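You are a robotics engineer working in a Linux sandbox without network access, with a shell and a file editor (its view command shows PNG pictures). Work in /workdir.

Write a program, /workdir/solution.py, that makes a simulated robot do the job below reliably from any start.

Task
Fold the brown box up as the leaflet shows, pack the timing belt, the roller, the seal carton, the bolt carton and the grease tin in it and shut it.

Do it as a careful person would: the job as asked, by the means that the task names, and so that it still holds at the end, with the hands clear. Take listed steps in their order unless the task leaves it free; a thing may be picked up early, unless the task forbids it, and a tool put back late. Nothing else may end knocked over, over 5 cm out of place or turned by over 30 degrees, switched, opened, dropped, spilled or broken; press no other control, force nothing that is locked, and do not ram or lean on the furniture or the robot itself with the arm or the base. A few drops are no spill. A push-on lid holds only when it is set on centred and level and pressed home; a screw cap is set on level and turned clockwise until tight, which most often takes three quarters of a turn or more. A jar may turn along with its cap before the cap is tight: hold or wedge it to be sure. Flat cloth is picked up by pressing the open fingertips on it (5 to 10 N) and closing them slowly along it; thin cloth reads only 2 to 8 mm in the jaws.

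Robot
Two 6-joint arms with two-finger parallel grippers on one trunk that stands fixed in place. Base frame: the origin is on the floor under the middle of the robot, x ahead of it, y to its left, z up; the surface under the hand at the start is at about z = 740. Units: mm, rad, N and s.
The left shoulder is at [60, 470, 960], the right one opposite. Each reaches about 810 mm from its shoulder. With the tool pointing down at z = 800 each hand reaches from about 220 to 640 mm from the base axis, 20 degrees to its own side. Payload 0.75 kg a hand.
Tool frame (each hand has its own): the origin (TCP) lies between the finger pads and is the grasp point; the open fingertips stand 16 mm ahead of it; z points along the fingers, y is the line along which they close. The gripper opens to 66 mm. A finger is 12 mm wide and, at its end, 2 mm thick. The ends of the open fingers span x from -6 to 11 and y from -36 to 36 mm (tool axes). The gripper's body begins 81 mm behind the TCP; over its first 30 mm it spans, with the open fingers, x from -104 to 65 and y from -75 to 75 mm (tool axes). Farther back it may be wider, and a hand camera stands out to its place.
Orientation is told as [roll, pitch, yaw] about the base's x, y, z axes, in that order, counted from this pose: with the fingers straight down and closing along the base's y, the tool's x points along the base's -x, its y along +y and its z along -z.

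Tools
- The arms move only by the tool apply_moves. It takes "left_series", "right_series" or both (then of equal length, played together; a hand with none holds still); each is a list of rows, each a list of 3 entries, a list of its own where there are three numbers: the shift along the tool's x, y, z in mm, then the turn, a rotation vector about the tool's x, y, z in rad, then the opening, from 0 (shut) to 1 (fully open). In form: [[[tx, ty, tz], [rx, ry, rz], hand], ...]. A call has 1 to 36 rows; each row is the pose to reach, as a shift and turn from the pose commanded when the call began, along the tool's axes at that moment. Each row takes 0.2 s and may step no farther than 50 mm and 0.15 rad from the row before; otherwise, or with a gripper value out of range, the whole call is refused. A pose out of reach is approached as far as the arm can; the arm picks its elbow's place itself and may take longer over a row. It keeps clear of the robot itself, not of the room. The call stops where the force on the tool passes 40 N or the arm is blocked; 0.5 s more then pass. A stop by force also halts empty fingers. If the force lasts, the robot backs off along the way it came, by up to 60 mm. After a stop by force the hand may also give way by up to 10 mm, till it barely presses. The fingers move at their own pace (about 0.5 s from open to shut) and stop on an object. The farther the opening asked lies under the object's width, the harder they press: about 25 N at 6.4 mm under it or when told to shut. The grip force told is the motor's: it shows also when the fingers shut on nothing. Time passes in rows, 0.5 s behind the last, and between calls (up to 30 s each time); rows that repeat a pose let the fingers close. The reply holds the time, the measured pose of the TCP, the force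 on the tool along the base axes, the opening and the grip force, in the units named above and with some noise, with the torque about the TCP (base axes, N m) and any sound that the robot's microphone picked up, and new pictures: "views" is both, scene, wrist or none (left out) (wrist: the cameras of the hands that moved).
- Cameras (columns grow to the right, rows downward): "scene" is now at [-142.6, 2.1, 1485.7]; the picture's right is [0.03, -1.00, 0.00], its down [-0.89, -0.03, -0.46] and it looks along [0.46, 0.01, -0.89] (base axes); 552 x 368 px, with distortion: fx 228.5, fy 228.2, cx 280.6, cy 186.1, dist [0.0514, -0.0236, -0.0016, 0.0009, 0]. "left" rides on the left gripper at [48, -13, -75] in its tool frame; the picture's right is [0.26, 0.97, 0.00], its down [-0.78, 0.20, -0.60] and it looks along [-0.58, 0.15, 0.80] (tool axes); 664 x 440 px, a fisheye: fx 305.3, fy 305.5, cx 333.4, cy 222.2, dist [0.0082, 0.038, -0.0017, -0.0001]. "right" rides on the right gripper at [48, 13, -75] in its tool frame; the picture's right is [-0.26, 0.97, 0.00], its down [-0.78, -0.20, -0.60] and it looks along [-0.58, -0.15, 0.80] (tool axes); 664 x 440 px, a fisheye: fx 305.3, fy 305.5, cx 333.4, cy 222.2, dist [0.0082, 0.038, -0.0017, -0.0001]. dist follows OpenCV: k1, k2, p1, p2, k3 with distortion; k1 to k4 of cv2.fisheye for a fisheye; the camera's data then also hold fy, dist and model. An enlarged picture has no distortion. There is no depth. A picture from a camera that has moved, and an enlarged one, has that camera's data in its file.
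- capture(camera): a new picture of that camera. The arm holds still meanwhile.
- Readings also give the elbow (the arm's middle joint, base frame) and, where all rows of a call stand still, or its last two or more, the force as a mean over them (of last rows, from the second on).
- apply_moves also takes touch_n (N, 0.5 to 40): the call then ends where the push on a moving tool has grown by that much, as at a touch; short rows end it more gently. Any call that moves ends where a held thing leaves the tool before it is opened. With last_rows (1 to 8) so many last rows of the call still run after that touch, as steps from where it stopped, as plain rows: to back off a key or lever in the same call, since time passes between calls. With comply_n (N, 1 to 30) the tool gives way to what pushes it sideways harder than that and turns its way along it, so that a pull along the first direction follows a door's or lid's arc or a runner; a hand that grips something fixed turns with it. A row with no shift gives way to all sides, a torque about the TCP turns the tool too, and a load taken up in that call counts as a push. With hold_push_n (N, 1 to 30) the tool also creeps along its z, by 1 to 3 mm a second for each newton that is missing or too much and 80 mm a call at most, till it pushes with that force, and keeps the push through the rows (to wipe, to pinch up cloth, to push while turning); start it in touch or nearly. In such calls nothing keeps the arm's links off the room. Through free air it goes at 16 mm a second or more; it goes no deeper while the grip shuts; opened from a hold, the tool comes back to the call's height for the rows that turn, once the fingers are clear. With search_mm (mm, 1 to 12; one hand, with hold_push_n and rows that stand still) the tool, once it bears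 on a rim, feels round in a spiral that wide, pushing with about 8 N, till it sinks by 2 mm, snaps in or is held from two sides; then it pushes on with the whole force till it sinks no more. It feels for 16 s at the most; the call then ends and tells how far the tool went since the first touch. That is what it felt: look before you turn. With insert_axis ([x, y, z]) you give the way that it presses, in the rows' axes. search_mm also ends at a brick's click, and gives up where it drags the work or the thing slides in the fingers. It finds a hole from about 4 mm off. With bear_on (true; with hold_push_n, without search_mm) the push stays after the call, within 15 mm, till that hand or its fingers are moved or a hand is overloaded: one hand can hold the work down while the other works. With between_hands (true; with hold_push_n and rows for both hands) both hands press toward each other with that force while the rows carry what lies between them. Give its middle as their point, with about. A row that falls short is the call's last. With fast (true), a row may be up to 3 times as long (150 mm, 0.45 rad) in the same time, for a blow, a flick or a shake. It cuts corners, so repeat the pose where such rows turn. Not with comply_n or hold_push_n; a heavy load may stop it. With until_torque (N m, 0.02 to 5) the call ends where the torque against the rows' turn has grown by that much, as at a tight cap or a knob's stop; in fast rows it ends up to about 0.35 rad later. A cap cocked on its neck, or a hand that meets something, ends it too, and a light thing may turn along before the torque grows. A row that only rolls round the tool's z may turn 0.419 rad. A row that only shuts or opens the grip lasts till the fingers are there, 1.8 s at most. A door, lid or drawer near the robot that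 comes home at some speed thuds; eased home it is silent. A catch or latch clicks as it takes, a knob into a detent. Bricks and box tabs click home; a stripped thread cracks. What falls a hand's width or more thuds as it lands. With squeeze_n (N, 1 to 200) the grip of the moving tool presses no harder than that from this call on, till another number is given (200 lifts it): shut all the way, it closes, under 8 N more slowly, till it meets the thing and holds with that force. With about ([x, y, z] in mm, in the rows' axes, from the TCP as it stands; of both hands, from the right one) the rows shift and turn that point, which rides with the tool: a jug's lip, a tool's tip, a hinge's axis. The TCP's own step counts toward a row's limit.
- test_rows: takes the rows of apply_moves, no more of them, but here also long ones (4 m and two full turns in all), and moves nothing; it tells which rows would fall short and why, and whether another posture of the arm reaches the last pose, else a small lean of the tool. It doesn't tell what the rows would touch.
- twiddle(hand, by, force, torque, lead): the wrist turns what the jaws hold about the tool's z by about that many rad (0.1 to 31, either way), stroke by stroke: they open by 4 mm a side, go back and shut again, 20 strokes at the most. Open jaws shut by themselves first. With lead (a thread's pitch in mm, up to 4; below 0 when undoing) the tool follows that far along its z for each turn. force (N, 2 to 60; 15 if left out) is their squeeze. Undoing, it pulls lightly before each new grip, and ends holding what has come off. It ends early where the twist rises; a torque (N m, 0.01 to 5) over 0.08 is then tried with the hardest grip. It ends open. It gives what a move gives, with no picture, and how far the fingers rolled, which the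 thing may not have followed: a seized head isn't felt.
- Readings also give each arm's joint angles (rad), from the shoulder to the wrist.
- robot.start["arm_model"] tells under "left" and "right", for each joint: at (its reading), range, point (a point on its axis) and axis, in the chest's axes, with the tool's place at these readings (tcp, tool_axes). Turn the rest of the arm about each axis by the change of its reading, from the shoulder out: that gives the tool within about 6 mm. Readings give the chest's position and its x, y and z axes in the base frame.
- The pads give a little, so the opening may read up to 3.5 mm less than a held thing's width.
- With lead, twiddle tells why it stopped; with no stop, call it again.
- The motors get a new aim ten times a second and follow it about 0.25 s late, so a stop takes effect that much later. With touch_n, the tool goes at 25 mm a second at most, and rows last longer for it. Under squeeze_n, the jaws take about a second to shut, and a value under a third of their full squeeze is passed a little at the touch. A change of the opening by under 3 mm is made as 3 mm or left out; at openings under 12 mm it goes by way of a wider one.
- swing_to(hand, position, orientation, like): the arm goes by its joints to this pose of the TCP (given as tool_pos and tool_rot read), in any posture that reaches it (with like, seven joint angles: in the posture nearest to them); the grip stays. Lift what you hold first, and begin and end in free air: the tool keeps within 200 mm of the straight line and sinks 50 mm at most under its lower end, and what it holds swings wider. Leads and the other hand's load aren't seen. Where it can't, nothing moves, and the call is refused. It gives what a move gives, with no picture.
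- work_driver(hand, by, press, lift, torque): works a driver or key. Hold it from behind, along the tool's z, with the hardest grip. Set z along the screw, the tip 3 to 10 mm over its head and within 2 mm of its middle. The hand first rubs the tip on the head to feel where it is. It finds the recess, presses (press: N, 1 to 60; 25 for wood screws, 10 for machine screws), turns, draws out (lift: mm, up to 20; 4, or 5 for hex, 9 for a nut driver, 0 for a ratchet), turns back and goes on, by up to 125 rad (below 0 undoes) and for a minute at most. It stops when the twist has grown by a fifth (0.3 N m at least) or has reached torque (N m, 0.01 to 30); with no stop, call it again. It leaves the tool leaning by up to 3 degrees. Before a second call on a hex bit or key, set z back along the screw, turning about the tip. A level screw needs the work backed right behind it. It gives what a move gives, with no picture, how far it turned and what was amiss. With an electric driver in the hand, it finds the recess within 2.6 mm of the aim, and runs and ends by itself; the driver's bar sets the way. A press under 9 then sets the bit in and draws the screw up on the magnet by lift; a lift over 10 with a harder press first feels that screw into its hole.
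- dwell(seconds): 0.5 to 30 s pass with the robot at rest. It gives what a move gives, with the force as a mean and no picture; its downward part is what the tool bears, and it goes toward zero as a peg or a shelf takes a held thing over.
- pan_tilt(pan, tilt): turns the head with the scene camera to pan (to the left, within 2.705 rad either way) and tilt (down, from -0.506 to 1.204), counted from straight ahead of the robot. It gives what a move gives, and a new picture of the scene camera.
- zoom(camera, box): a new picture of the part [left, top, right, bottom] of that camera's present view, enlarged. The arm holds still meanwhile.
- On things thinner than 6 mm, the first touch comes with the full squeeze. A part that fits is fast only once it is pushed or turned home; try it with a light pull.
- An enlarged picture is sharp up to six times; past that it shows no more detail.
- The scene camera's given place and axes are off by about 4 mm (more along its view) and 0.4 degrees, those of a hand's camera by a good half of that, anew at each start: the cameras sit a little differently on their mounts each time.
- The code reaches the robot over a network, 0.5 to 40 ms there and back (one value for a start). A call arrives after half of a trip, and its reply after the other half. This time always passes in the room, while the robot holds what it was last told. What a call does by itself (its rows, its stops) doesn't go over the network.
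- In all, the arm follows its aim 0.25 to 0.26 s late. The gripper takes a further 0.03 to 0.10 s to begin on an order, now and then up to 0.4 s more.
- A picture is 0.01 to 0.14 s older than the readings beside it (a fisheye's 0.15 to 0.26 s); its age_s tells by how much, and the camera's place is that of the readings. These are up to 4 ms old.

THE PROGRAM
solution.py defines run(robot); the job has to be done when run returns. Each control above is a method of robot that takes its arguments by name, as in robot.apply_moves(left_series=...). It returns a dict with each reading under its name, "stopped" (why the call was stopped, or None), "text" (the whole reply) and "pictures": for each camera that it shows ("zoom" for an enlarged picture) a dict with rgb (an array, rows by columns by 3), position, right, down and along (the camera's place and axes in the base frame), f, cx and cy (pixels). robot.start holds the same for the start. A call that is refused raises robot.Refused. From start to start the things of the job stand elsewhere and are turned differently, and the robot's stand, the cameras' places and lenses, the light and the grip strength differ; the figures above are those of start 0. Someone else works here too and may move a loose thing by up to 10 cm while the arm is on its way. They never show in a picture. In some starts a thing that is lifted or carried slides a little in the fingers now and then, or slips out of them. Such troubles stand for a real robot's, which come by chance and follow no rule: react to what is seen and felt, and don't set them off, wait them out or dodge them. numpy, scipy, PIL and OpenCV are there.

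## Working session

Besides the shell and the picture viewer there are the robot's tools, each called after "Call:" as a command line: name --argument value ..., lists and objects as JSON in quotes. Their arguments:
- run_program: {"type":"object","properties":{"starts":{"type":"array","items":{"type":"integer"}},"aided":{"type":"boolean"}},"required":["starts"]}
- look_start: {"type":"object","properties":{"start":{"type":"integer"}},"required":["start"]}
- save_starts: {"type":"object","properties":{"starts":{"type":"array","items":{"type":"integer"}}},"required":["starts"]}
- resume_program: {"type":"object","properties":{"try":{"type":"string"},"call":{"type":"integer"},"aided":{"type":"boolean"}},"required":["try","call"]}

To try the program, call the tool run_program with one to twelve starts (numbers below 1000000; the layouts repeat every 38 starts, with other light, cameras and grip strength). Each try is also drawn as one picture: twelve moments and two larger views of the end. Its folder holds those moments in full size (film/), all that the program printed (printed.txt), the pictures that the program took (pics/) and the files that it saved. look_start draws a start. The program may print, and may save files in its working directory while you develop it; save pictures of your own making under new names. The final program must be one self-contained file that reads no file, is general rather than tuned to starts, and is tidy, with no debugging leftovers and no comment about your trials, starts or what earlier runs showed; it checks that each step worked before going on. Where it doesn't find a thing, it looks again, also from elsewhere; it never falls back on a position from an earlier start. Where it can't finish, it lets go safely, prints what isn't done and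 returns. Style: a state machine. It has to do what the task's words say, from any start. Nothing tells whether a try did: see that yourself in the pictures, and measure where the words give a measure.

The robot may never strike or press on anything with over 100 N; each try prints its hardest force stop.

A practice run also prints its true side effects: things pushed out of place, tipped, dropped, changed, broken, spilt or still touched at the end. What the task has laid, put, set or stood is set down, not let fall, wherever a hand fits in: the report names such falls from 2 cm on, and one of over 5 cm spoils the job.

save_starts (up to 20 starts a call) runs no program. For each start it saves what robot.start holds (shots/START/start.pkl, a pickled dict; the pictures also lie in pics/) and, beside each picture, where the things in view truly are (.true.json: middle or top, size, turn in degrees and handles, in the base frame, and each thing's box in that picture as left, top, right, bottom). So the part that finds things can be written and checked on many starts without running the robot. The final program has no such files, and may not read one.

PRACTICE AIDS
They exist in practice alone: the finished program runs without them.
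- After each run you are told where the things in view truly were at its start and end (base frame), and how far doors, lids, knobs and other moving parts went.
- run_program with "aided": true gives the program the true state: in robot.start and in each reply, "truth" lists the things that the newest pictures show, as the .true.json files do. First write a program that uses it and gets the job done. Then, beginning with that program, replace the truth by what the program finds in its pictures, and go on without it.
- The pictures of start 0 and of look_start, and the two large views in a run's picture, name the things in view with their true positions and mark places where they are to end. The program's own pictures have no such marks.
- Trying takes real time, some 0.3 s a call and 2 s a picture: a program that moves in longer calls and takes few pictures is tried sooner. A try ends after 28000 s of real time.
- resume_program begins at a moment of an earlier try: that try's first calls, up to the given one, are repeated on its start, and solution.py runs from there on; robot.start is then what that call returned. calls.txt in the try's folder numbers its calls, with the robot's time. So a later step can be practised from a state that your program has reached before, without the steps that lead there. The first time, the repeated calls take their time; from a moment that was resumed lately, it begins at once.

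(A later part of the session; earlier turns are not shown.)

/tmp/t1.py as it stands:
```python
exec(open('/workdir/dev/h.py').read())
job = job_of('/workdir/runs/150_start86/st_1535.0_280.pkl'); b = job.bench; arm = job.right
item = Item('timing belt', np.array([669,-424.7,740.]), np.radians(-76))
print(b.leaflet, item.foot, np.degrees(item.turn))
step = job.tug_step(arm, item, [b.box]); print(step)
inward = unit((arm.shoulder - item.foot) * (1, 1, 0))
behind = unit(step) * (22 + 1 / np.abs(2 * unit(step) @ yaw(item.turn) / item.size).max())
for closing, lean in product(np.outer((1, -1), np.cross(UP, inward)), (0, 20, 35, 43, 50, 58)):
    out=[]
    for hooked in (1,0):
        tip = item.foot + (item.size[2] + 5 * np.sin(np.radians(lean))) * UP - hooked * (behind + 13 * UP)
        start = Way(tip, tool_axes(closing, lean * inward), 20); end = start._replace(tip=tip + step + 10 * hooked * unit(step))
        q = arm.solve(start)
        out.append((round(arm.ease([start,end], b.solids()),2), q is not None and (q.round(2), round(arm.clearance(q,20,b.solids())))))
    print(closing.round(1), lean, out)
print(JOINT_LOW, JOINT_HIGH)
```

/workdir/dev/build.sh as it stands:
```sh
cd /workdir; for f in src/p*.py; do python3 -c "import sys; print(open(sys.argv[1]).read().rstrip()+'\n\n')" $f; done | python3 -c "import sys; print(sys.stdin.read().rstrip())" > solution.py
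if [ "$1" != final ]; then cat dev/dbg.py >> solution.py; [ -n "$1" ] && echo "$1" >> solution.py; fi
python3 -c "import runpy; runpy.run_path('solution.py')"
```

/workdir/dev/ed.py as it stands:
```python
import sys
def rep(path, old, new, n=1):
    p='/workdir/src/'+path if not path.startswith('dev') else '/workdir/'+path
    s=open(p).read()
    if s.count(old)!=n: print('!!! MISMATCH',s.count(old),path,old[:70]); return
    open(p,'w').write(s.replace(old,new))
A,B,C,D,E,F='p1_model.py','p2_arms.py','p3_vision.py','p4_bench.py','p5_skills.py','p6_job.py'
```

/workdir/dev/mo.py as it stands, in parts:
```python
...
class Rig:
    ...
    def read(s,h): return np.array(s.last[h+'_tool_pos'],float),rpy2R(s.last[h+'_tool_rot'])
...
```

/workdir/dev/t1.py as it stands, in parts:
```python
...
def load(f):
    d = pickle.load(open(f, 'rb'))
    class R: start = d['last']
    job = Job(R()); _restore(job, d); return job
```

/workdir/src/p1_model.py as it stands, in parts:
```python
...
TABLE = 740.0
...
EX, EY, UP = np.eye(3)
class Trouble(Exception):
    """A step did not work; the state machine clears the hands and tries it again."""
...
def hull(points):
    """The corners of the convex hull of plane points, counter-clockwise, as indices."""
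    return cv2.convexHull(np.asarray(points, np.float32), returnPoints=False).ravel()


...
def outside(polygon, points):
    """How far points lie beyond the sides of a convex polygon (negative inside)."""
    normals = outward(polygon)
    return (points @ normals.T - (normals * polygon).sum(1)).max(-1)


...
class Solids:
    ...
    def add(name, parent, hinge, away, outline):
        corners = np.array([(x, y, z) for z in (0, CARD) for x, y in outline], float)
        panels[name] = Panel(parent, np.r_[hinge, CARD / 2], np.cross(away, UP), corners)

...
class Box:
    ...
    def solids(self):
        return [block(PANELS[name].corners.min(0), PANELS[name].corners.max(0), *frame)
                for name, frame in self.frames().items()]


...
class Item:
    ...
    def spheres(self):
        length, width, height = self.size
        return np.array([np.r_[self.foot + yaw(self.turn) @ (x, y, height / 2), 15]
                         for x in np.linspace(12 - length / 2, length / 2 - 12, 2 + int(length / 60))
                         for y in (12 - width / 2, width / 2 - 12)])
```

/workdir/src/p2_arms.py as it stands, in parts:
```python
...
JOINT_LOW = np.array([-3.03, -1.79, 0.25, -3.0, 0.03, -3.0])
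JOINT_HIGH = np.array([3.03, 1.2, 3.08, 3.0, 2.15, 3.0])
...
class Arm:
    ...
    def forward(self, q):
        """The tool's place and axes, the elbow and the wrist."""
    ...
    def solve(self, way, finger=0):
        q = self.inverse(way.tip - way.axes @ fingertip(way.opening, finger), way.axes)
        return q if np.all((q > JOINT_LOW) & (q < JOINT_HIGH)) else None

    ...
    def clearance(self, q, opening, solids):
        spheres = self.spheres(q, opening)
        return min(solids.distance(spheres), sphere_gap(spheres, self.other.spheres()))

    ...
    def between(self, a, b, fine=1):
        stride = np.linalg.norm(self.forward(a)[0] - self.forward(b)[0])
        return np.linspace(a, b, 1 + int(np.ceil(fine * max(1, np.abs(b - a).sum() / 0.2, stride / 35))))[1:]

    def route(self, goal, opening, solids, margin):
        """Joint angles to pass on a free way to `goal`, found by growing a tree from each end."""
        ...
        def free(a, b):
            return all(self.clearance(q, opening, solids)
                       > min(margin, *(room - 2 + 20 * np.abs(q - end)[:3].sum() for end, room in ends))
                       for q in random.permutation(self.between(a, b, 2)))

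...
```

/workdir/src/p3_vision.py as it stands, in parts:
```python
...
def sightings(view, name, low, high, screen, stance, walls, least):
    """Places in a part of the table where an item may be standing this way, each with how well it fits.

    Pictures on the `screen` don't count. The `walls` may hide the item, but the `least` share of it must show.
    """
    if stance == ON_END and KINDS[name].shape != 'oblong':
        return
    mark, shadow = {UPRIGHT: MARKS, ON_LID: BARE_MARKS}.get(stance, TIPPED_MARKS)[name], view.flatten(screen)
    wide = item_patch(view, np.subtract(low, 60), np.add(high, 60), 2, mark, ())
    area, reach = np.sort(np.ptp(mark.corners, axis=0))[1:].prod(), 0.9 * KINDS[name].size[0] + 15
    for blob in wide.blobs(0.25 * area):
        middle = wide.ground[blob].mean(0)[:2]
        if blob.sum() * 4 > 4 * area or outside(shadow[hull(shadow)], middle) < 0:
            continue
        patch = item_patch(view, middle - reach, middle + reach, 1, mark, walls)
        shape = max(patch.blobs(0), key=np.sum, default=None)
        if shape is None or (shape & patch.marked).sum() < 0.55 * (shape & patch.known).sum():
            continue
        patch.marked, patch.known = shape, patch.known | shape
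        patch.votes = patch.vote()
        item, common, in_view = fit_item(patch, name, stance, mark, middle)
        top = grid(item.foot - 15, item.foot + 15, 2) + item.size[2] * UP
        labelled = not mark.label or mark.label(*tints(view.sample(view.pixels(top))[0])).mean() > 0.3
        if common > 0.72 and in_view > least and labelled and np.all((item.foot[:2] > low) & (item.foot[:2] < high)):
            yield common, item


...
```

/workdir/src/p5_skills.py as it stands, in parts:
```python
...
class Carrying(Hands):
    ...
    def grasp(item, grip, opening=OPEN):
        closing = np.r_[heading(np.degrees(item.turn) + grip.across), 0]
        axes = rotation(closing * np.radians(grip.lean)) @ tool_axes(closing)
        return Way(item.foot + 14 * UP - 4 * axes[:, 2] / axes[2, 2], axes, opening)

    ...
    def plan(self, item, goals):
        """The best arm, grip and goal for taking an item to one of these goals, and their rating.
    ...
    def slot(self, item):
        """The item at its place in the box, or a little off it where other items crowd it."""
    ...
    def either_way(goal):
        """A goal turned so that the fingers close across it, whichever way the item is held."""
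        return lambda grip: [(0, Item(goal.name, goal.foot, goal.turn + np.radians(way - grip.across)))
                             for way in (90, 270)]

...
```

View /workdir/dev/look168.png

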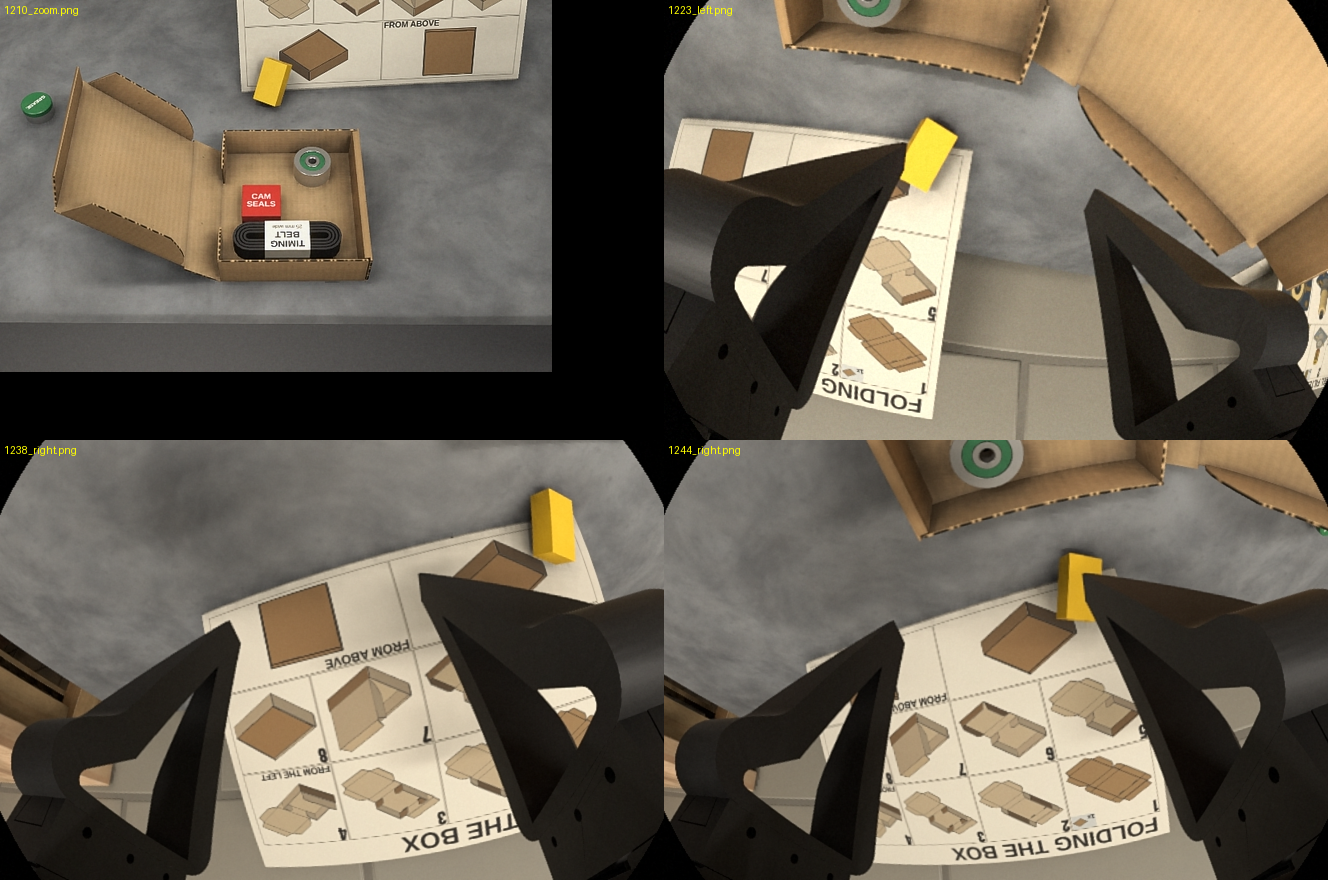

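```bash
cd /workdir && cat dev/x5.py; ls dev/craft* ; ls -t dev/*.py | head -12; cat dev/t1.py; grep -l craft dev/*.py /tmp/*.py 2>/dev/null
```

```text
def EXP(job):
    b, name = job.bench, 'grease tin'
    job.park(); b.look()
    for spot in SPOTS:
        for _ in range(3):
            try:
                item = job.locate(name)
                goals = lambda grip: [(0, Item(name, np.r_[spot, TABLE], np.radians(t))) for t in range(0, 360, 45)]
                rating, *how = job.plan(item, goals)
                if rating <= 0.1: print('no plan', spot); break
                job.carry(item, *how); job.park(); del b.items[name]; print('PUT', spot); break
            except Trouble as t: print('exp failed', t); job.recover()
    Job.run(job)
_rim = rim_sightings
def rim_sightings(view, name, low, high):
    for common, item in _rim(view, name, low, high):
        print(f'   rim {view.name} {common:.2f}', item.foot[:2]); yield common, item
st_1736.3_280.pkl
dev/final_166.py
dev/x5.py
dev/final_163.py
dev/glare2.py
dev/glare.py
dev/sheet2.py
dev/final_161.py
dev/t1.py
dev/x4.py
dev/dbg.py
dev/final_154.py
dev/x3.py
import pickle, glob, sys, runpy, numpy as np
src = ''.join(open(f).read() for f in sorted(glob.glob('/workdir/src/p*.py')))
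exec(src)
exec(open('/workdir/dev/dbg.py').read().split('def _state')[1].join(['def _state', '']).split('_attempt0')[0])
_N=[0]; _SEEN={}
np.set_printoptions(precision=2, suppress=True, linewidth=200)
def load(f):
    d = pickle.load(open(f, 'rb'))
    class R: start = d['last']
    job = Job(R()); _restore(job, d); return job
/tmp/c.py
```

```bash
cd /workdir && sed -n '/def travel/,/def bear/p' src/p2_arms.py | head -120; grep -n "def " src/p2_arms.py
```

```text
    def travel(self, way, solids, finger=0, margin=15):
        """Go to a pose through free air."""
        goal = self.solve(way, finger)
        if goal is None:
            raise Trouble(f'a pose is out of the {self.name} hand\'s reach')
        if self.adrift:
            self.anchor()
        q, rows = self.row.joints, []
        for corner in self.route(goal, self.width if len(self.load) else way.opening, solids, margin):
            lag = np.clip(self.row.lag + 4 * (corner - q), LAG_DOWN, LAG_UP)
            rows += [Row(p, lag, ZERO, way.opening, self.aim(p, lag)) for p in [*self.between(q, corner), corner]]
            q = corner
        self.body.play({self: rows})

    def wait(self, seconds, **options):
        self.body.play({self: [self.row._replace(order=None)] * max(1, round(seconds / 0.2))}, **options)

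    def descend(self, way, levels, finger=0):
        """Go down toward a pose by stages, taking up the arm's error on the way; returns the pose to ask for."""
        bias = np.zeros(3)
        for stage, level in enumerate(levels):
            self.move(way._replace(tip=way.tip + level * UP + bias), finger=finger, step=10)
            error = way.tip + level * UP - self.tip(finger)
            if stage and error[2] < -9:
                raise Trouble(f'the {self.name} hand came down on something')
            bias += 0.8 * error
        return way._replace(tip=way.tip + bias)

    def bear(self, way, force, finger=0):
27:def fingertip(opening, finger=0):
35:    def __init__(self, body, name):
46:    def forward(self, q):
55:    def inverse(self, place, axes):
66:    def solve(self, way, finger=0):
70:    def jacobian(self, q):
79:    def spheres(self, q=None, opening=None):
91:    def other(self):
95:    def width(self):
99:    def force(self):
103:    def axes(self):
106:    def reading(self):
111:    def joints(self):
118:    def tip(self, finger=0):
122:    def miss(self):
126:    def set_offsets(self, offsets):
132:    def aim(self, q, lag, wrench=np.zeros(6)):
137:    def line(self, ways, finger=0, step=25, turn=0.1):
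160:    def clearance(self, q, opening, solids):
164:    def ease(self, ways, solids, finger=0, room=20):
175:    def between(self, a, b, fine=1):
179:    def route(self, goal, opening, solids, margin):
184:        def free(a, b):
212:    def move(self, *ways, finger=0, step=25, turn=0.1, **options):
216:    def shift(self, by, opening=None, push=ZERO, rows=None, **options):
221:    def anchor(self):
231:    def travel(self, way, solids, finger=0, margin=15):
245:    def wait(self, seconds, **options):
248:    def descend(self, way, levels, finger=0):
259:    def bear(self, way, force, finger=0):
271:    def __init__(self, robot):
275:    def play(self, plans, **options):
297:    def fill(arm, rows):
309:    def halted(self, moving):
```

```bash
cd /workdir && sed -n 158,211p src/p2_arms.py; cat /tmp/c.py; cat dev/x4.py; cat dev/x3.py
```

```text
        return rows

    def clearance(self, q, opening, solids):
        spheres = self.spheres(q, opening)
        return min(solids.distance(spheres), sphere_gap(spheres, self.other.spheres()))

    def ease(self, ways, solids, finger=0, room=20):
        """How far a run of poses keeps from the joints' limits and from obstacles: 1 is ample, 0 is not at all."""
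        limits, free, before = 1.0, 1.0, None
        for way in ways:
            q = self.solve(way, finger)
            if q is None or (before is not None and np.abs(q - before).max() > 2):
                return -9.0
            limits = min(limits, min(*(q - JOINT_LOW), *(JOINT_HIGH - q), q[2] - JOINT_LOW[2] - 0.15) / 0.3)
            free, before = min(free, self.clearance(q, way.opening, solids) / room), q
        return 0.9 * min(limits, free) + 0.1 * max(limits, free)

    def between(self, a, b, fine=1):
        stride = np.linalg.norm(self.forward(a)[0] - self.forward(b)[0])
        return np.linspace(a, b, 1 + int(np.ceil(fine * max(1, np.abs(b - a).sum() / 0.2, stride / 35))))[1:]

    def route(self, goal, opening, solids, margin):
        """Joint angles to pass on a free way to `goal`, found by growing a tree from each end."""
        start, random = self.row.joints, np.random.default_rng(0)
        ends = [(q, self.clearance(q, opening, solids)) for q in (start, goal)]

        def free(a, b):
            return all(self.clearance(q, opening, solids)
                       > min(margin, *(room - 2 + 20 * np.abs(q - end)[:3].sum() for end, room in ends))
                       for q in random.permutation(self.between(a, b, 2)))

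        if free(start, goal):
            return [goal]
        trees = [[start]], [[goal]]
        for n in range(500):
            spread = min(1.0, 0.15 + n / 120)
            q = start + np.clip(random.uniform(-0.3, 1.3), 0, 1) * (goal - start)
            q = q + spread * random.normal((-0.1, -0.3, 0, 0, 0, 0), (0.25, 0.2, 0.25, 0.3, 0.3, 0.4))
            q = np.clip(q, JOINT_LOW + 0.12, JOINT_HIGH - 0.05)
            if self.clearance(q, opening, solids) < margin / 2:
                continue
            joined = []
            for tree in trees:
                nearest = min(tree, key=lambda path: np.abs(path[-1] - q) @ (3, 3, 3, 1, 1, 0.5))
                branch = next((path for path in (tree[0], nearest) if free(path[-1], q)), None)
                if branch:
                    tree.append(branch + [q])
                    joined.append(tree[-1])
            if len(joined) == 2:
                return joined[0][1:] + joined[1][-2::-1]
        raise Trouble(f'no free way for the {self.name} hand')

    # ---- moving

exec(open('/workdir/dev/t1.py').read())
fs = sorted(glob.glob('/workdir/runs/164_start164/st_*.pkl'), key=lambda f: float(f.split('st_')[1].split('_')[0]))
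d = pickle.load(open(fs[-1], 'rb'))
ref = next(x for x in (pickle.load(open(f, 'rb')) for f in glob.glob('/workdir/runs/157_start126/st_*.pkl')) if x['todo'][0] == 'pack the grease tin')
d['todo'], d['bent'] = ref['todo'], ref['bent']
d['box'] = (np.array([379., -20, 0.017]), ref['box'][1])
d['items'] = [(n, np.array([x, y, 743.]), np.radians(t), 0) for n, x, y, t in (('timing belt', 325, -12, -89), ('roller', 444, -48, 0), ('seal carton', 381, 19, 0), ('bolt carton', 382, -50, -89))]
d['seen'] = {}; d['n'] = 902
pickle.dump(d, open('/workdir/dev/craft/st_1736.3_280.pkl', 'wb'))
print(d['todo'], {k: round(v) for k, v in d['box'][1].items()})
def EXP(job):
    b = job.bench
    job.park(); b.look()
    for name, spot in HIDE.items():
        item = job.locate(name)
        for back in range(0, 120, 10):
            p = np.r_[spot[:2], TABLE]; p = p + back * unit(np.array([400, np.sign(spot[1]) * 430, TABLE]) - p)
            goals = lambda grip: [(0, Item(name, p, np.radians(t))) for t in spot[2:]]
            rating, *how = job.plan(item, goals)
            if rating > 0.1: break
        print('hide', name, p, rating)
        if rating <= 0.1: continue
        before = item.foot.copy()
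        try: job.carry(item, *how)
        except Trouble as t: print('hide failed', t); job.recover(); continue
        job.park()
        b.items[name].foot = before
    Job.run(job)
def EXP(job):
    b = job.bench
    job.park(); b.look()
    for name, spot in HIDE.items():
        item = job.locate(name)
        for dy in range(0, 80, 6):
            goals = lambda grip: [(0, Item(name, b.box.at(spot[0], spot[1] + dy, 0), t)) for t in np.radians(np.arange(0, 360, 30))]
            rating, *how = Carrying_plan(job, item, goals)
            if rating > 0.3: break
        print('hide', name, dy, rating)
        before = item.foot.copy()
        job.carry(item, *how); job.park()
        b.items[name].foot = before
    Job.run(job)
def Carrying_plan(job, item, goals):
    bench, best = job.bench, (0, None, None, None)
    things = Solids([*bench.box.solids()[1:], *(o.solid() for o in bench.items.values() if o is not item)])
    for across, lean in product(range(90, 450, {'round': 90, 'square': 90}.get(item.kind.shape, 180)), (0, 20, -20, 30, -30, 40, -40)):
        grip = Grip(across, lean); r = job.rate(job.left, item, grip, 14, things, 2)
        for _, goal in goals(grip) if r > best[0] else ():
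            both = min(r, job.rate(job.left, goal, grip, 8, things, 4))
            if both > best[0]: best = both, job.left, grip, goal
    return best
```

```bash
cd /workdir && ls -d runs/15[5-9]_* runs/160_* runs/14[5-9]_* runs/15[0-3]_* 2>/dev/null | while read d; do n=$(ls $d/st_*.pkl 2>/dev/null | wc -l); [ $n -gt 15 ] && echo -n "$(basename $d):$n "; done; echo; cat > /tmp/r.py <<'E'
exec(open('/workdir/dev/t1.py').read())
import time
def cases(runs):
    for d in runs:
        done = set()
        for f in sorted(glob.glob(d + '/st_*.pkl'), key=lambda f: float(f.split('st_')[1].split('_')[0])):
            s = pickle.load(open(f, 'rb'))
            if s['todo'][0].startswith('pack') and s['todo'][0] not in done and len(s['items'][0]) == 4 and 'ends' in s:
                done.add(s['todo'][0]); yield d, f, s['todo'][0][9:]
def setup(f, name):
    job = load(f); b = job.bench
    if name not in b.items: return None
    item = b.items[name]; goal = job.slot(item)
    rating, arm, grip, goal = job.plan(item, job.either_way(goal))
    if rating <= 0.1: return None
    way = job.grasp(item, grip, 0); q = arm.solve(way); place, axes = arm.forward(q)[:2]
    arm.load = np.c_[(item.spheres()[:, :3] - place) @ axes, item.spheres()[:, 3]]; del b.items[name]
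    q = arm.solve(way._replace(tip=way.tip + 72 * UP)); arm.row = arm.row._replace(joints=q)
    to = job.grasp(goal, grip, 0); to = to._replace(tip=to.tip + 72 * UP)
    return job, arm, item, way._replace(tip=way.tip + 72 * UP), to
def trace(arm, corners):
    q, out = arm.row.joints, []
    for c in corners:
        out += [arm.forward(p)[0] - (0, 0, TABLE) for p in arm.between(q, c)]; q = c
    return np.array(out)
if __name__ == '__main__':
  for d, f, name in cases(sys.argv[1:]):
    r = setup(f, name)
    if not r: continue
    job, arm, item, a, to = r; t = time.time()
    path = trace(arm, arm.route(arm.solve(to), item.size[1], job.bench.solids(box=True), 15))
    print(d[5:], f'{name:12s}', arm.name[0], 'rows', len(path), 'top %.0f' % path[:, 2].max(), 'mean %.0f' % path[:, 2].mean(), 'x %.0f..%.0f' % (path[:, 0].min(), path[:, 0].max()), 't %.1f' % (time.time() - t))
E
python3 /tmp/r.py $(ls -d runs/157_* runs/158_* runs/159_* runs/160_* 2>/dev/null | head -10)
```

```text
145_start48:22 145_start57:22 145_start58:25 145_start59:23 145_start62:22 145_start76:21 145_start77:21 145_start78:22 145_start79:22 145_start80:23 145_start81:21 145_start82:22 150_start83:26 150_start84:27 150_start85:27 150_start86:24 150_start87:27 150_start89:26 150_start90:26 150_start91:26 151_start83:21 151_start84:23 151_start86:21 151_start87:21 151_start90:21 151_start91:22 152_start100:21 152_start101:22 152_start114:21 152_start115:21 152_start92:22 152_start93:22 152_start94:21 152_start95:21 152_start96:22 152_start97:21 152_start98:21 152_start99:21 157_start116:23 157_start126:21 157_start26:22 157_start29:21 157_start35:22 157_start36:21 157_start37:21 157_start74:21 
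157_start116 timing belt  r rows 15 top 101 mean 100 x 328..579 t 0.0
157_start116 roller       r rows 23 top 103 mean 101 x 363..453 t 0.0
157_start116 seal carton  l rows 21 top 274 mean 190 x 379..550 t 0.1
157_start116 bolt carton  l rows 29 top 297 mean 196 x 384..502 t 0.2
157_start116 grease tin   l rows 39 top 176 mean 147 x 434..647 t 0.1
157_start126 timing belt  r rows 14 top 101 mean 100 x 329..575 t 0.0
157_start126 roller       r rows 25 top 99 mean 93 x 338..451 t 0.0
157_start126 seal carton  l rows 38 top 223 mean 160 x 338..528 t 0.2
157_start126 grease tin   l rows 37 top 201 mean 140 x 435..665 t 0.1
157_start26 timing belt  r rows 13 top 101 mean 100 x 330..575 t 0.0
157_start26 roller       r rows 23 top 99 mean 92 x 417..484 t 0.0
157_start26 seal carton  l rows 15 top 226 mean 161 x 380..544 t 0.1
157_start26 bolt carton  l rows 25 top 194 mean 141 x 383..551 t 0.2
157_start26 grease tin   l rows 44 top 346 mean 235 x 330..435 t 0.4
157_start29 timing belt  r rows 13 top 101 mean 100 x 330..581 t 0.0
157_start29 roller       r rows 23 top 99 mean 92 x 417..484 t 0.0
157_start29 seal carton  l rows 18 top 184 mean 161 x 380..625 t 0.1
157_start29 bolt carton  l rows 28 top 283 mean 187 x 385..497 t 0.2
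157_start29 grease tin   l rows 34 top 211 mean 156 x 435..563 t 0.1
157_start35 timing belt  r rows 19 top 104 mean 103 x 331..454 t 0.0
157_start35 roller       r rows 26 top 99 mean 94 x 312..452 t 0.0
157_start35 seal carton  l rows 24 top 288 mean 190 x 382..526 t 0.1
157_start35 bolt carton  l rows 20 top 264 mean 174 x 387..544 t 0.1
157_start35 grease tin   l rows 25 top 139 mean 115 x 438..701 t 0.0
157_start36 timing belt  r rows 18 top 101 mean 100 x 333..559 t 0.0
157_start36 roller       r rows 23 top 99 mean 92 x 436..493 t 0.0
157_start36 seal carton  l rows 24 top 262 mean 207 x 384..583 t 0.1
157_start36 bolt carton  l rows 31 top 263 mean 190 x 374..513 t 0.2
157_start36 grease tin   l rows 31 top 199 mean 133 x 438..574 t 0.1
157_start37 timing belt  r rows 18 top 132 mean 112 x 330..587 t 0.1
157_start37 roller       r rows 23 top 99 mean 92 x 417..484 t 0.0
157_start37 seal carton  l rows 21 top 282 mean 190 x 381..471 t 0.2
157_start37 bolt carton  l rows 26 top 390 mean 227 x 386..563 t 0.2
157_start37 grease tin   l rows 30 top 197 mean 165 x 436..542 t 0.1
157_start74 timing belt  r rows 18 top 101 mean 100 x 331..560 t 0.0
157_start74 roller       r rows 23 top 99 mean 92 x 436..492 t 0.0
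157_start74 seal carton  l rows 18 top 266 mean 183 x 382..513 t 0.1
157_start74 bolt carton  l rows 30 top 273 mean 186 x 365..421 t 0.4
157_start74 grease tin   l rows 31 top 199 mean 133 x 436..573 t 0.1
158_start36 timing belt  r rows 18 top 101 mean 100 x 333..561 t 0.0
158_start36 roller       r rows 23 top 99 mean 92 x 435..493 t 0.0
158_start36 seal carton  l rows 35 top 229 mean 158 x 384..624 t 0.2
158_start36 bolt carton  l rows 31 top 272 mean 221 x 371..472 t 0.2
159_start36 bolt carton  l rows 31 top 272 mean 221 x 371..472 t 0.2
159_start36 grease tin   l rows 31 top 199 mean 133 x 439..574 t 0.1
```

```bash
cd /workdir && ls dev/x*.py; for f in dev/x1.py dev/x2.py dev/x.py; do [ -f $f ] && { echo "## $f"; cat $f; }; done; sed -n 268,330p src/p2_arms.py
```

```text
dev/x1.py
dev/x2.py
dev/x3.py
dev/x4.py
dev/x40.py
dev/x41.py
dev/x42.py
dev/x43.py
dev/x5.py
dev/x6.py
dev/x90.py
## dev/x1.py
def true_angle(job, name):
    r = job.body.robot; c = job.bench.box.at(0, 0, 0)
    r.zoom(camera='scene', box=[130, 90, 400, 290]); t = r.now.get(_tn(name))
    return t['now'] if t else np.nan
def trial(job, arm, flap, dlevel, squeeze, pressN, F, rows, inset=10):
    box = job.bench.box
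    anchor, press = box.at(*(flap.hinge + inset * flap.inward)) + 4 * UP, -10 * UP
    def edge(bend):
        c, s = heading(bend); return np.array([inset + flap.length * c + 1.5 * s, flap.length * s - 1.5 * c - 1.5])
    def way(inner, tilt, width, under=0):
        axes = rotation(np.cross(UP, box.axes @ flap.inward) * np.radians(tilt)) @ box.tool(inner * flap.inward, flap.lean)
        return Way(anchor - inner * axes[:, 1] * under / 2, axes, width - under, press)
    def middle(way, inner): return way._replace(tip=way.tip - inner * way.axes[:, 1] * way.opening / 2)
    inner = job.finger_for(arm, lambda side: [middle(way(side, tilt, 55), side) for tilt in (-2, 20, 45)])
    wide, heights = min(OPEN, inset + flap.length + 8), []
    job.approach(arm, Way(anchor + 12 * UP, way(inner, -6, wide).axes, wide), inner, height=40)
    for finger, probe in (-inner, way(inner, -6, wide)._replace(tip=anchor + 3.5 * UP)), (inner, way(inner, 1, wide)):
        arm.move(probe, probe._replace(rows=2), finger=inner, step=5); heights.append(arm.tip(finger)[2])
    lv = np.degrees((heights[0] - heights[1]) / wide); level = lv + dlevel
    width = edge(0)[0]
    arm.move(way(inner, level, wide), way(inner, level, width + 1), finger=inner)
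    press = -pressN * UP
    arm.move(way(inner, level, width), finger=inner, squeeze_n=squeeze)
    press = -pressN * UP + F * (box.axes @ flap.inward)
    arm.move(way(inner, level, width), way(inner, level, width - 3, 6), finger=inner, squeeze_n=squeeze)
    def st(): return f'in {box.local(arm.tip(inner))[[0,2]]} out {box.local(arm.tip(-inner))[[0,2]]} F {arm.force[[0,2]].round()} g {arm.squeeze:.0f}'
    out = [f'd={dlevel} sq={squeeze} P={pressN} F={F} r={rows} lv={lv:.1f} ' + st()]
    stroke = []
    for bend in (4, 8, 12, 14):
        o, u = edge(bend); tilt = np.degrees(np.arctan2(u, o) + np.arcsin(1 / np.hypot(o, u)))
        stroke.append(way(inner, tilt, edge(bend) @ heading(tilt) - 3, 6)._replace(rows=rows))
    arm.move(*stroke, finger=inner)
    out.append(f'-> {true_angle(job, flap.name):.1f} ' + st())
    print(*out)
    press = -10 * UP; arm.move(way(inner, tilt, OPEN), finger=inner, squeeze_n=200)
    back = way(inner, 0, OPEN); arm.move(back._replace(push=ZERO, tip=anchor + 20 * UP), finger=inner)
    flat = way(inner, 0, 50); arm.move(flat._replace(tip=anchor + 20 * UP, push=ZERO), flat._replace(push=-8 * UP, rows=6), back._replace(push=ZERO, tip=anchor + 25 * UP), finger=inner)
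def EXP(job):
    job.park(); job.bench.look(); job.hold(job.left, 55, EX, 40, OPEN, 26); flap = job.side_flap('far')
    job.peer(job.right, -80, flap.name)
    for cfg in CFG:
        job.peer(job.right, -80, flap.name)
        try: trial(job, job.right, flap, *cfg)
        except Trouble as e: print(cfg, str(e)[:60]); job.withdraw(job.right); job.lift_off(job.left); job.hold(job.left, 55, EX, 40, OPEN, 26)
CFG = ((0, 11, 22, 0, 1), (-1, 11, 22, 0, 1), (-2, 11, 22, 0, 1), (0, 11, 22, 10, 1), (-1, 11, 22, 10, 1), (-2, 11, 22, 10, 1), (0, 17, 22, 0, 1), (0, 17, 22, 10, 1), (-1, 17, 22, 10, 1), (1, 17, 22, 10, 1), (-1, 11, 14, 10, 1), (-1, 6, 14, 14, 1))
## dev/x2.py
def EXP(job):
    job.park(); job.bench.look(); job.hold(job.left, 45, EX, 40, 8, 26)
    job.peer(job.right, -140, 'inner wall'); job.roll_front(job.right, 55)
    job.lift_off(job.right, opening=40)
class Body:
    """Both arms and the link to the robot."""

    def __init__(self, robot):
        self.robot, self.last, self.clicks = robot, robot.start, 0
        self.left, self.right = self.arms = Arm(self, 'left'), Arm(self, 'right')

    def play(self, plans, **options):
        """Run rows on one arm or both. False: card slid out of the fingers. Any other stop raises Trouble."""
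        series = {arm: self.fill(arm, rows) for arm, rows in plans.items()}
        length = max(map(len, series.values()))
        for first in range(0, length, 36):
            part = {arm: (steps + steps[-1:] * length)[first:min(first + 36, length)] for arm, steps in series.items()}
            for arm, steps in part.items():
                start, axes = arm.sent
                options[f'{arm.name}_series'] = [
                    [(axes.T @ (place - start)).tolist(), rotation_vector(axes.T @ turned).tolist(),
                     float(np.clip(row.opening / OPEN, 0, 1))] for (place, turned), row in steps]
            self.last = self.robot.apply_moves(**options)
            short = 'out of reach' in self.last['text']
            for arm, steps in part.items():
                arm.sent, arm.row = steps[-1]
                arm.adrift |= short
            self.clicks += sum(line.count('click') for line in self.last['text'].split('\n') if 'heard' in line)
            if self.last['stopped'] or short and any(arm.miss() > 8 for arm in part):
                return self.halted(series)
        return True

    @staticmethod
    def fill(arm, rows):
        """The tool poses to ask for, with more of them wherever a row would be too long."""
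        (place, axes), steps = arm.sent, []
        for row in rows:
            goal, goal_axes = (place, axes) if row.order is None else arm.forward(row.order)[:2]
            spin = rotation_vector(axes.T @ goal_axes)
            count = 1 + int(max(np.linalg.norm(goal - place) / 48, np.linalg.norm(spin) / 0.145))
            steps += [((place + u * (goal - place), axes @ rotation(u * spin)), row)
                      for u in np.arange(1, count + 1) / count]
            place, axes = goal, goal_axes
        return steps

    def halted(self, moving):
        """After a stop the robot counts from where the hands are, so a hand that was pressing is told again."""
        stopped, slipped = self.last['stopped'], 'held thing' in self.last['text']
        pressing = {arm: [arm.row._replace(order=arm.inverse(*arm.sent))] * 2 for arm in self.arms if arm not in moving}
        for arm in self.arms if stopped else moving:
            arm.sent, arm.adrift = arm.reading(), True
            if arm in moving or not slipped:
                arm.row = arm.row._replace(joints=arm.joints(), push=ZERO)
        if not slipped:
            raise Trouble(f'a move was stopped: {stopped or "out of reach"}')
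        if pressing and not self.play(pressing):
            self.play(pressing)
        if any(len(arm.load) for arm in moving):
            raise Trouble('a part slipped out of the fingers')
        return False
```

```bash
cd /workdir && grep -n "def outside" -A8 src/p1_model.py && python3 - <<'E'
exec(open('/workdir/dev/ed.py').read())
rep(C, """        middle = wide.ground[blob].mean(0)[:2]
        if blob.sum() * 4 > 4 * area or outside(shadow[hull(shadow)], middle) < 0:
            continue
        patch = item_patch""", """        points = wide.ground[blob][:, :2]
        if len(points) > area or outside(shadow[hull(shadow)], points).max() < 6:
            continue
        middle = points.mean(0)
        patch = item_patch""")
E
sh dev/build.sh "MAX_FAIL=12;STOP_AT='raise the far side'"
```

```text
80:def outside(polygon, points):
81-    """How far points lie beyond the sides of a convex polygon (negative inside)."""
82-    normals = outward(polygon)
83-    return (points @ normals.T - (normals * polygon).sum(1)).max(-1)
84-
85-
86-def gap(a, b):
87-    """The distance between two convex polygons (negative if they overlap)."""
88-    return max((q @ outward(p).T - (outward(p) * p).sum(1)).min(0).max() for p, q in ((a, b), (b, a)))
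```

Call:
run_program --starts '[150]' --aided true

```text
start 150: the program ran to its end; ended at 110 s after 59 calls; force stops 0; side effects: none; picture: runs/169_start150/film.png
truly, at the start (base frame, mm): brown box middle [392.0, -202.0, 741.0], turned -7.0 degrees; timing belt middle [538.0, -569.0, 753.0], turned -77.0 degrees; brown box inside top [392.0, -200.0, 743.0], turned -7.0 degrees; roller middle [420.0, -463.0, 753.0], turned 9.0 degrees; seal carton middle [385.0, 229.0, 751.0], turned -95.0 degrees; bolt carton middle [386.0, 317.0, 752.0], turned 109.0 degrees; grease tin middle [540.0, 199.0, 752.0], turned 140.0 degrees; brown box left lid wing middle [306.0, 40.0, 741.0], turned to 0.0 degrees (shut 90.0, open 0.0); brown box lid middle [421.0, 22.0, 741.0], turned to 0.0 degrees (shut 90.0, open 0.0); brown box lid flap middle [434.0, 128.0, 741.0], turned to 0.0 degrees (shut 90.0, open 0.0); brown box left back ear middle [282.0, -72.0, 741.0], turned to 0.0 degrees (shut 90.0, open 0.0); brown box back wall middle [406.0, -87.0, 741.0], turned to -0.0 degrees (shut 90.0, open 0.0); brown box left side middle [267.0, -186.0, 741.0], turned to 0.0 degrees (shut 90.0, open 0.0); brown box front wall middle [377.0, -317.0, 741.0], turned to -0.0 degrees (shut 90.0, open 0.0); brown box wall top middle [373.0, -344.0, 741.0], turned to -0.0 degrees (shut 90.0, open 0.0); brown box left front ear middle [252.0, -302.0, 741.0], turned to -0.0 degrees (shut 90.0, open 0.0)
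truly, at the end (base frame, mm): brown box middle [392.0, -202.0, 741.0], turned -7.0 degrees; timing belt middle [538.0, -569.0, 753.0], turned -77.0 degrees; brown box inside top [392.0, -200.0, 743.0], turned -7.0 degrees; roller middle [420.0, -463.0, 753.0], turned 9.0 degrees; seal carton middle [385.0, 229.0, 751.0], turned -95.0 degrees; bolt carton middle [386.0, 317.0, 752.0], turned 109.0 degrees; grease tin middle [540.0, 199.0, 752.0], turned 140.0 degrees; brown box inner wall middle [370.0, -371.0, 741.0], turned to 0.0 degrees (shut 90.0, open 0.0); brown box wall top middle [373.0, -344.0, 741.0], turned to -0.0 degrees (shut 90.0, open 0.0); brown box left front ear middle [252.0, -302.0, 741.0], turned to -0.0 degrees (shut 90.0, open 0.0); brown box front wall middle [377.0, -317.0, 741.0], turned to -0.0 degrees (shut 90.0, open 0.0); scrap tray middle [475.0, 610.0, 753.0], turned -90.0 degrees; vice jaw middle [233.0, -880.0, 950.0], slid to -0.0 (shut 0.0, open 80.0); brown box right front ear middle [501.0, -335.0, 741.0], turned to -0.0 degrees (shut 90.0, open 0.0); brown box left side middle [267.0, -186.0, 741.0], turned to 0.0 degrees (shut 90.0, open 0.0)
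truly, parts that move: brown box left lid wing turns from 90 (shut) to 0 (open) degrees: 0 at the start, 0 to 0 on the way, 0 at the end; brown box lid turns from 90 (shut) to 0 (open) degrees: 0 at the start, 0 to 0 on the way, 0 at the end; brown box lid flap turns from 90 (shut) to 0 (open) degrees: 0 at the start, 0 to 0 on the way, 0 at the end; brown box left back ear turns from 90 (shut) to 0 (open) degrees: 0 at the start, 0 to 0 on the way, 0 at the end; brown box back wall turns from 90 (shut) to 0 (open) degrees: -0 at the start, -0 to -0 on the way, -0 at the end; brown box left side turns from 90 (shut) to 0 (open) degrees: 0 at the start, 0 to 0 on the way, 0 at the end; brown box front wall turns from 90 (shut) to 0 (open) degrees: -0 at the start, -0 to -0 on the way, -0 at the end; brown box wall top turns from 90 (shut) to 0 (open) degrees: -0 at the start, -0 to -0 on the way, -0 at the end
```

```bash
cd /workdir && cat > /tmp/c2.py <<'E'
exec(open('/workdir/dev/t1.py').read())
fs = sorted(glob.glob('/workdir/runs/169_start150/st_*.pkl'), key=lambda f: float(f.split('st_')[1].split('_')[0]))
d = pickle.load(open(fs[-1], 'rb'))
ref = next(x for x in (pickle.load(open(f, 'rb')) for f in glob.glob('/workdir/runs/157_start36/st_*.pkl')) if x['todo'][0] == 'pack the bolt carton')
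d['todo'], d['bent'] = ref['todo'], ref['bent']
d['box'] = (np.array([382., -19, 0.017]), ref['box'][1])
d['items'] = [(n, np.array([x, y, z]), np.radians(t), 0) for n, x, y, z, t in (('timing belt', 329, -14, 743., 91), ('roller', 447, -48, 743., 0), ('seal carton', 385, 19, 743., 0), ('grease tin', 558, 348, 740., 0))]
d['seen'] = {}; d['n'] = 867
pickle.dump(d, open('/workdir/dev/craft/st_1636.7_280.pkl', 'wb'))
print(d['todo'], d['leaflet'])
E
python3 /tmp/c2.py; sh dev/build.sh "MAX_FAIL=12;RUN='../dev/craft';RESYNC=True"
```

```text
['pack the bolt carton', 'pack the grease tin', 'shut the box'] [ 614. -152.]
```

Call:
resume_program --try "168_start150" --call 867 --aided true

```text
start 150: the program ran to its end; ended at 1657 s after 47 calls; force stops 0; side effects: none; picture: runs/170_start150/film.png
truly, at the start (base frame, mm): brown box middle [392.0, -202.0, 741.0], turned -7.0 degrees; timing belt middle [538.0, -569.0, 753.0], turned -77.0 degrees; brown box inside top [392.0, -200.0, 743.0], turned -7.0 degrees; roller middle [420.0, -463.0, 753.0], turned 9.0 degrees; seal carton middle [385.0, 229.0, 751.0], turned -95.0 degrees; bolt carton middle [386.0, 317.0, 752.0], turned 109.0 degrees; grease tin middle [540.0, 199.0, 752.0], turned 140.0 degrees; brown box left lid wing middle [306.0, 40.0, 741.0], turned to 0.0 degrees (shut 90.0, open 0.0); brown box lid middle [421.0, 22.0, 741.0], turned to 0.0 degrees (shut 90.0, open 0.0); brown box lid flap middle [434.0, 128.0, 741.0], turned to 0.0 degrees (shut 90.0, open 0.0); brown box left back ear middle [282.0, -72.0, 741.0], turned to 0.0 degrees (shut 90.0, open 0.0); brown box back wall middle [406.0, -87.0, 741.0], turned to -0.0 degrees (shut 90.0, open 0.0);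 brown box left side middle [267.0, -186.0, 741.0], turned to 0.0 degrees (shut 90.0, open 0.0); brown box front wall middle [377.0, -317.0, 741.0], turned to -0.0 degrees (shut 90.0, open 0.0); brown box wall top middle [373.0, -344.0, 741.0], turned to -0.0 degrees (shut 90.0, open 0.0); brown box left front ear middle [252.0, -302.0, 741.0], turned to -0.0 degrees (shut 90.0, open 0.0)
truly, at the end (base frame, mm): brown box middle [382.0, -19.0, 741.0], turned 1.0 degrees; timing belt middle [329.0, -14.0, 756.0], turned 91.0 degrees; brown box inside top [382.0, -17.0, 743.0], turned 1.0 degrees; roller middle [447.0, -48.0, 756.0], turned -169.0 degrees; seal carton middle [385.0, 19.0, 754.0], turned -90.0 degrees; bolt carton middle [593.0, 6.0, 772.0], turned -26.0 degrees; grease tin middle [558.0, 348.0, 752.0], turned 141.0 degrees; brown box lid flap middle [379.0, 235.0, 908.0], turned to 54.7 degrees (shut 90.0, open 0.0); scrap tray middle [475.0, 610.0, 753.0], turned -90.0 degrees; brown box left lid wing middle [282.0, 163.0, 845.0], turned to 89.3 degrees (shut 90.0, open 0.0); vice jaw middle [233.0, -880.0, 950.0], slid to -0.0 (shut 0.0, open 80.0); brown box lid middle [379.0, 174.0, 829.0], turned to 6.6 degrees (shut 90.0, open 0.0); brown box right lid wing middle [476.0, 165.0, 845.0], turned to 90.3 degrees (shut 90.0, open 0.0)
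truly, parts that move: brown box left lid wing turns from 90 (shut) to 0 (open) degrees: 0 at the start, 0 to 160.8 on the way, 89.3 at the end; brown box lid turns from 90 (shut) to 0 (open) degrees: 0 at the start, -0.4 to 18.6 on the way, 6.6 at the end; brown box lid flap turns from 90 (shut) to 0 (open) degrees: 0 at the start, 0 to 101.7 on the way, 54.7 at the end; brown box left back ear turns from 90 (shut) to 0 (open) degrees: 0 at the start, -70.8 to 158.5 on the way, 89.2 at the end; brown box back wall turns from 90 (shut) to 0 (open) degrees: -0 at the start, -0.2 to 36.8 on the way, 36.6 at the end; brown box left side turns from 90 (shut) to 0 (open) degrees: 0 at the start, 0 to 158.5 on the way, 89.8 at the end; brown box front wall turns from 90 (shut) to 0 (open) degrees: -0 at the start, -1.5 to 90.6 on the way, 89.4 at the end; brown box wall top turns from 90 (shut) to 0 (open) degrees: -0 at the start, -0 to 97.5 on the way, 94.1 at the end
```

```bash
cd /workdir && cut -c1-220 runs/170_start150/printed.txt | head -40
```

```text
restored /workdir/runs/../dev/craft/st_1636.7_280.pkl 1636.7
== pack the bolt carton @call 870 t=1639
  look0[871] s q=0.99 at [382.5 -17.6   0.7] err [ 0.5  1.4 -0.3] nw=96/89
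  spot sK bolt carton MISSING ([593.0, 6.0, 772.0], 130)
  spot sK bolt carton MISSING ([593.0, 6.0, 772.0], 130)
  spot sK bolt carton STANCE0/130 [614.4   8.  740. ] [21.4  2.   9.7]
  plan[874] ('bolt carton', 0, None, None, None)
  plan[874] ('bolt carton', 0, None, None, None)
Failed to pack the bolt carton: the left hand cannot get to its work.
== pack the bolt carton @call 875 t=1642
  look1[876] s q=0.99 at [382.4 -17.6   0.7] err [ 0.4  1.4 -0.3] nw=96/89
  spot sK bolt carton MISSING ([593.0, 6.0, 772.0], 130)
  spot sK bolt carton MISSING ([593.0, 6.0, 772.0], 130)
  spot sK bolt carton STANCE0/130 [614.5   8.  740. ] [21.5  2.   9.7]
  plan[879] ('bolt carton', 0, None, None, None)
  plan[879] ('bolt carton', 0, None, None, None)
Failed to pack the bolt carton: the left hand cannot get to its work.
== pack the bolt carton @call 880 t=1644
  look2[881] s q=0.99 at [382.4 -17.6   0.7] err [ 0.4  1.4 -0.3] nw=96/89
  spot sK bolt carton MISSING ([593.0, 6.0, 772.0], 130)
  spot sK bolt carton MISSING ([593.0, 6.0, 772.0], 130)
  spot sK bolt carton STANCE0/130 [614.6   8.  740. ] [21.6  2.   9.7]
  plan[884] ('bolt carton', 0, None, None, None)
  plan[884] ('bolt carton', 0, None, None, None)
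Failed to pack the bolt carton: the left hand cannot get to its work.
== pack the bolt carton @call 885 t=1646
  look3[886] s q=0.99 at [382.3 -17.6   0.8] err [ 0.3  1.4 -0.2] nw=96/89
  spot sK bolt carton MISSING ([593.0, 6.0, 772.0], 130)
  spot sK bolt carton MISSING ([593.0, 6.0, 772.0], 130)
  spot sK bolt carton STANCE0/130 [614.5   8.1 740. ] [21.5  2.1  9.7]
  plan[889] ('bolt carton', 0, None, None, None)
  plan[889] ('bolt carton', 0, None, None, None)
Failed to pack the bolt carton: the left hand cannot get to its work.
== pack the bolt carton @call 890 t=1648
  look4[891] s q=0.99 at [382.3 -17.6   0.8] err [ 0.3  1.4 -0.2] nw=96/89
  spot sK bolt carton MISSING ([593.0, 6.0, 772.0], 130)
  spot sK bolt carton MISSING ([593.0, 6.0, 772.0], 130)
  spot sK bolt carton STANCE0/130 [614.4   8.1 740. ] [21.4  2.1  9.7]
  plan[894] ('bolt carton', 0, None, None, None)
  plan[894] ('bolt carton', 0, None, None, None)
```

```bash
cd /workdir && python3 - <<'E'
exec(open('/workdir/dev/ed.py').read())
rep(B, """        def free(a, b):
            return all(self.clearance(q, opening, solids)
                       > min(margin, *(room""", """        def free(a, b, spare=0):
            return all(self.clearance(q, opening, solids)
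                       > min(margin + spare, *(room""")
rep(B, """                return joined[0][1:] + joined[1][-2::-1]
        raise Trouble(f'no free way for the {self.name} hand')
""", """                path = joined[0] + joined[1][-2::-1]
                return (self.lowered(path, partial(free, spare=6), random) if len(self.load) else path)[1:]
        raise Trouble(f'no free way for the {self.name} hand')

    def lowered(self, path, free, random):
        \"\"\"The path pulled short and low, as far as it stays free, so that a load that slips does not fall far.\"\"\"
        path = [*(q for a, b in zip(path, path[1:]) for q in (a, (a + b) / 2)), path[-1]]
        lowest = min(self.forward(q)[0][2] for q in (path[0], path[-1]))

        def effort(a, q, b):
            joints = np.vstack([np.linspace(a, q, 4), np.linspace(q, b, 4)[1:]])
            heights = np.array([max(lowest, self.forward(q)[0][2]) - TABLE for q in joints])
            return np.linalg.norm(np.diff(joints, axis=0) * (3, 3, 3, 1, 1, 0.5), axis=1) @ (heights[1:] + heights[:-1])

        for n in random.integers(1, len(path) - 1, 500):
            a, q, b = path[n - 1:n + 2]
            trial = q + random.uniform(0, 0.3) * (a + b - 2 * q) + random.normal(0, 0.04, 6)
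            trial = np.clip(trial, JOINT_LOW + 0.12, JOINT_HIGH - 0.05)
            if effort(a, trial, b) < effort(a, q, b) and free(a, trial) and free(trial, b):
                path[n] = trial
        return path
""")
E
python3 /tmp/r.py $(ls -d runs/157_* | head -10) | grep " l rows"
```

```text
157_start116 seal carton  l rows 22 top 217 mean 150 x 379..558 t 0.6
157_start116 bolt carton  l rows 29 top 260 mean 158 x 381..488 t 0.9
157_start116 grease tin   l rows 39 top 151 mean 109 x 434..634 t 0.6
157_start126 seal carton  l rows 39 top 189 mean 126 x 338..561 t 0.8
157_start126 grease tin   l rows 36 top 113 mean 89 x 435..665 t 0.6
157_start26 seal carton  l rows 17 top 174 mean 135 x 380..567 t 0.5
157_start26 bolt carton  l rows 26 top 195 mean 135 x 383..567 t 0.6
157_start26 grease tin   l rows 37 top 273 mean 138 x 321..456 t 1.1
157_start29 seal carton  l rows 18 top 171 mean 136 x 380..596 t 0.4
157_start29 bolt carton  l rows 28 top 208 mean 127 x 385..575 t 0.8
157_start29 grease tin   l rows 29 top 156 mean 111 x 435..597 t 0.7
157_start35 seal carton  l rows 23 top 226 mean 151 x 382..560 t 0.5
157_start35 bolt carton  l rows 23 top 207 mean 141 x 387..585 t 0.8
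157_start35 grease tin   l rows 26 top 123 mean 106 x 441..700 t 0.4
157_start36 seal carton  l rows 23 top 200 mean 141 x 384..565 t 0.6
157_start36 bolt carton  l rows 25 top 195 mean 137 x 375..559 t 0.8
157_start36 grease tin   l rows 34 top 125 mean 95 x 438..577 t 0.8
157_start37 seal carton  l rows 24 top 282 mean 171 x 379..476 t 0.9
157_start37 bolt carton  l rows 24 top 234 mean 152 x 386..560 t 1.1
157_start37 grease tin   l rows 33 top 146 mean 112 x 436..582 t 0.7
157_start74 seal carton  l rows 22 top 255 mean 165 x 382..524 t 0.8
157_start74 bolt carton  l rows 29 top 252 mean 161 x 366..423 t 0.9
157_start74 grease tin   l rows 34 top 129 mean 92 x 436..576 t 0.7
```

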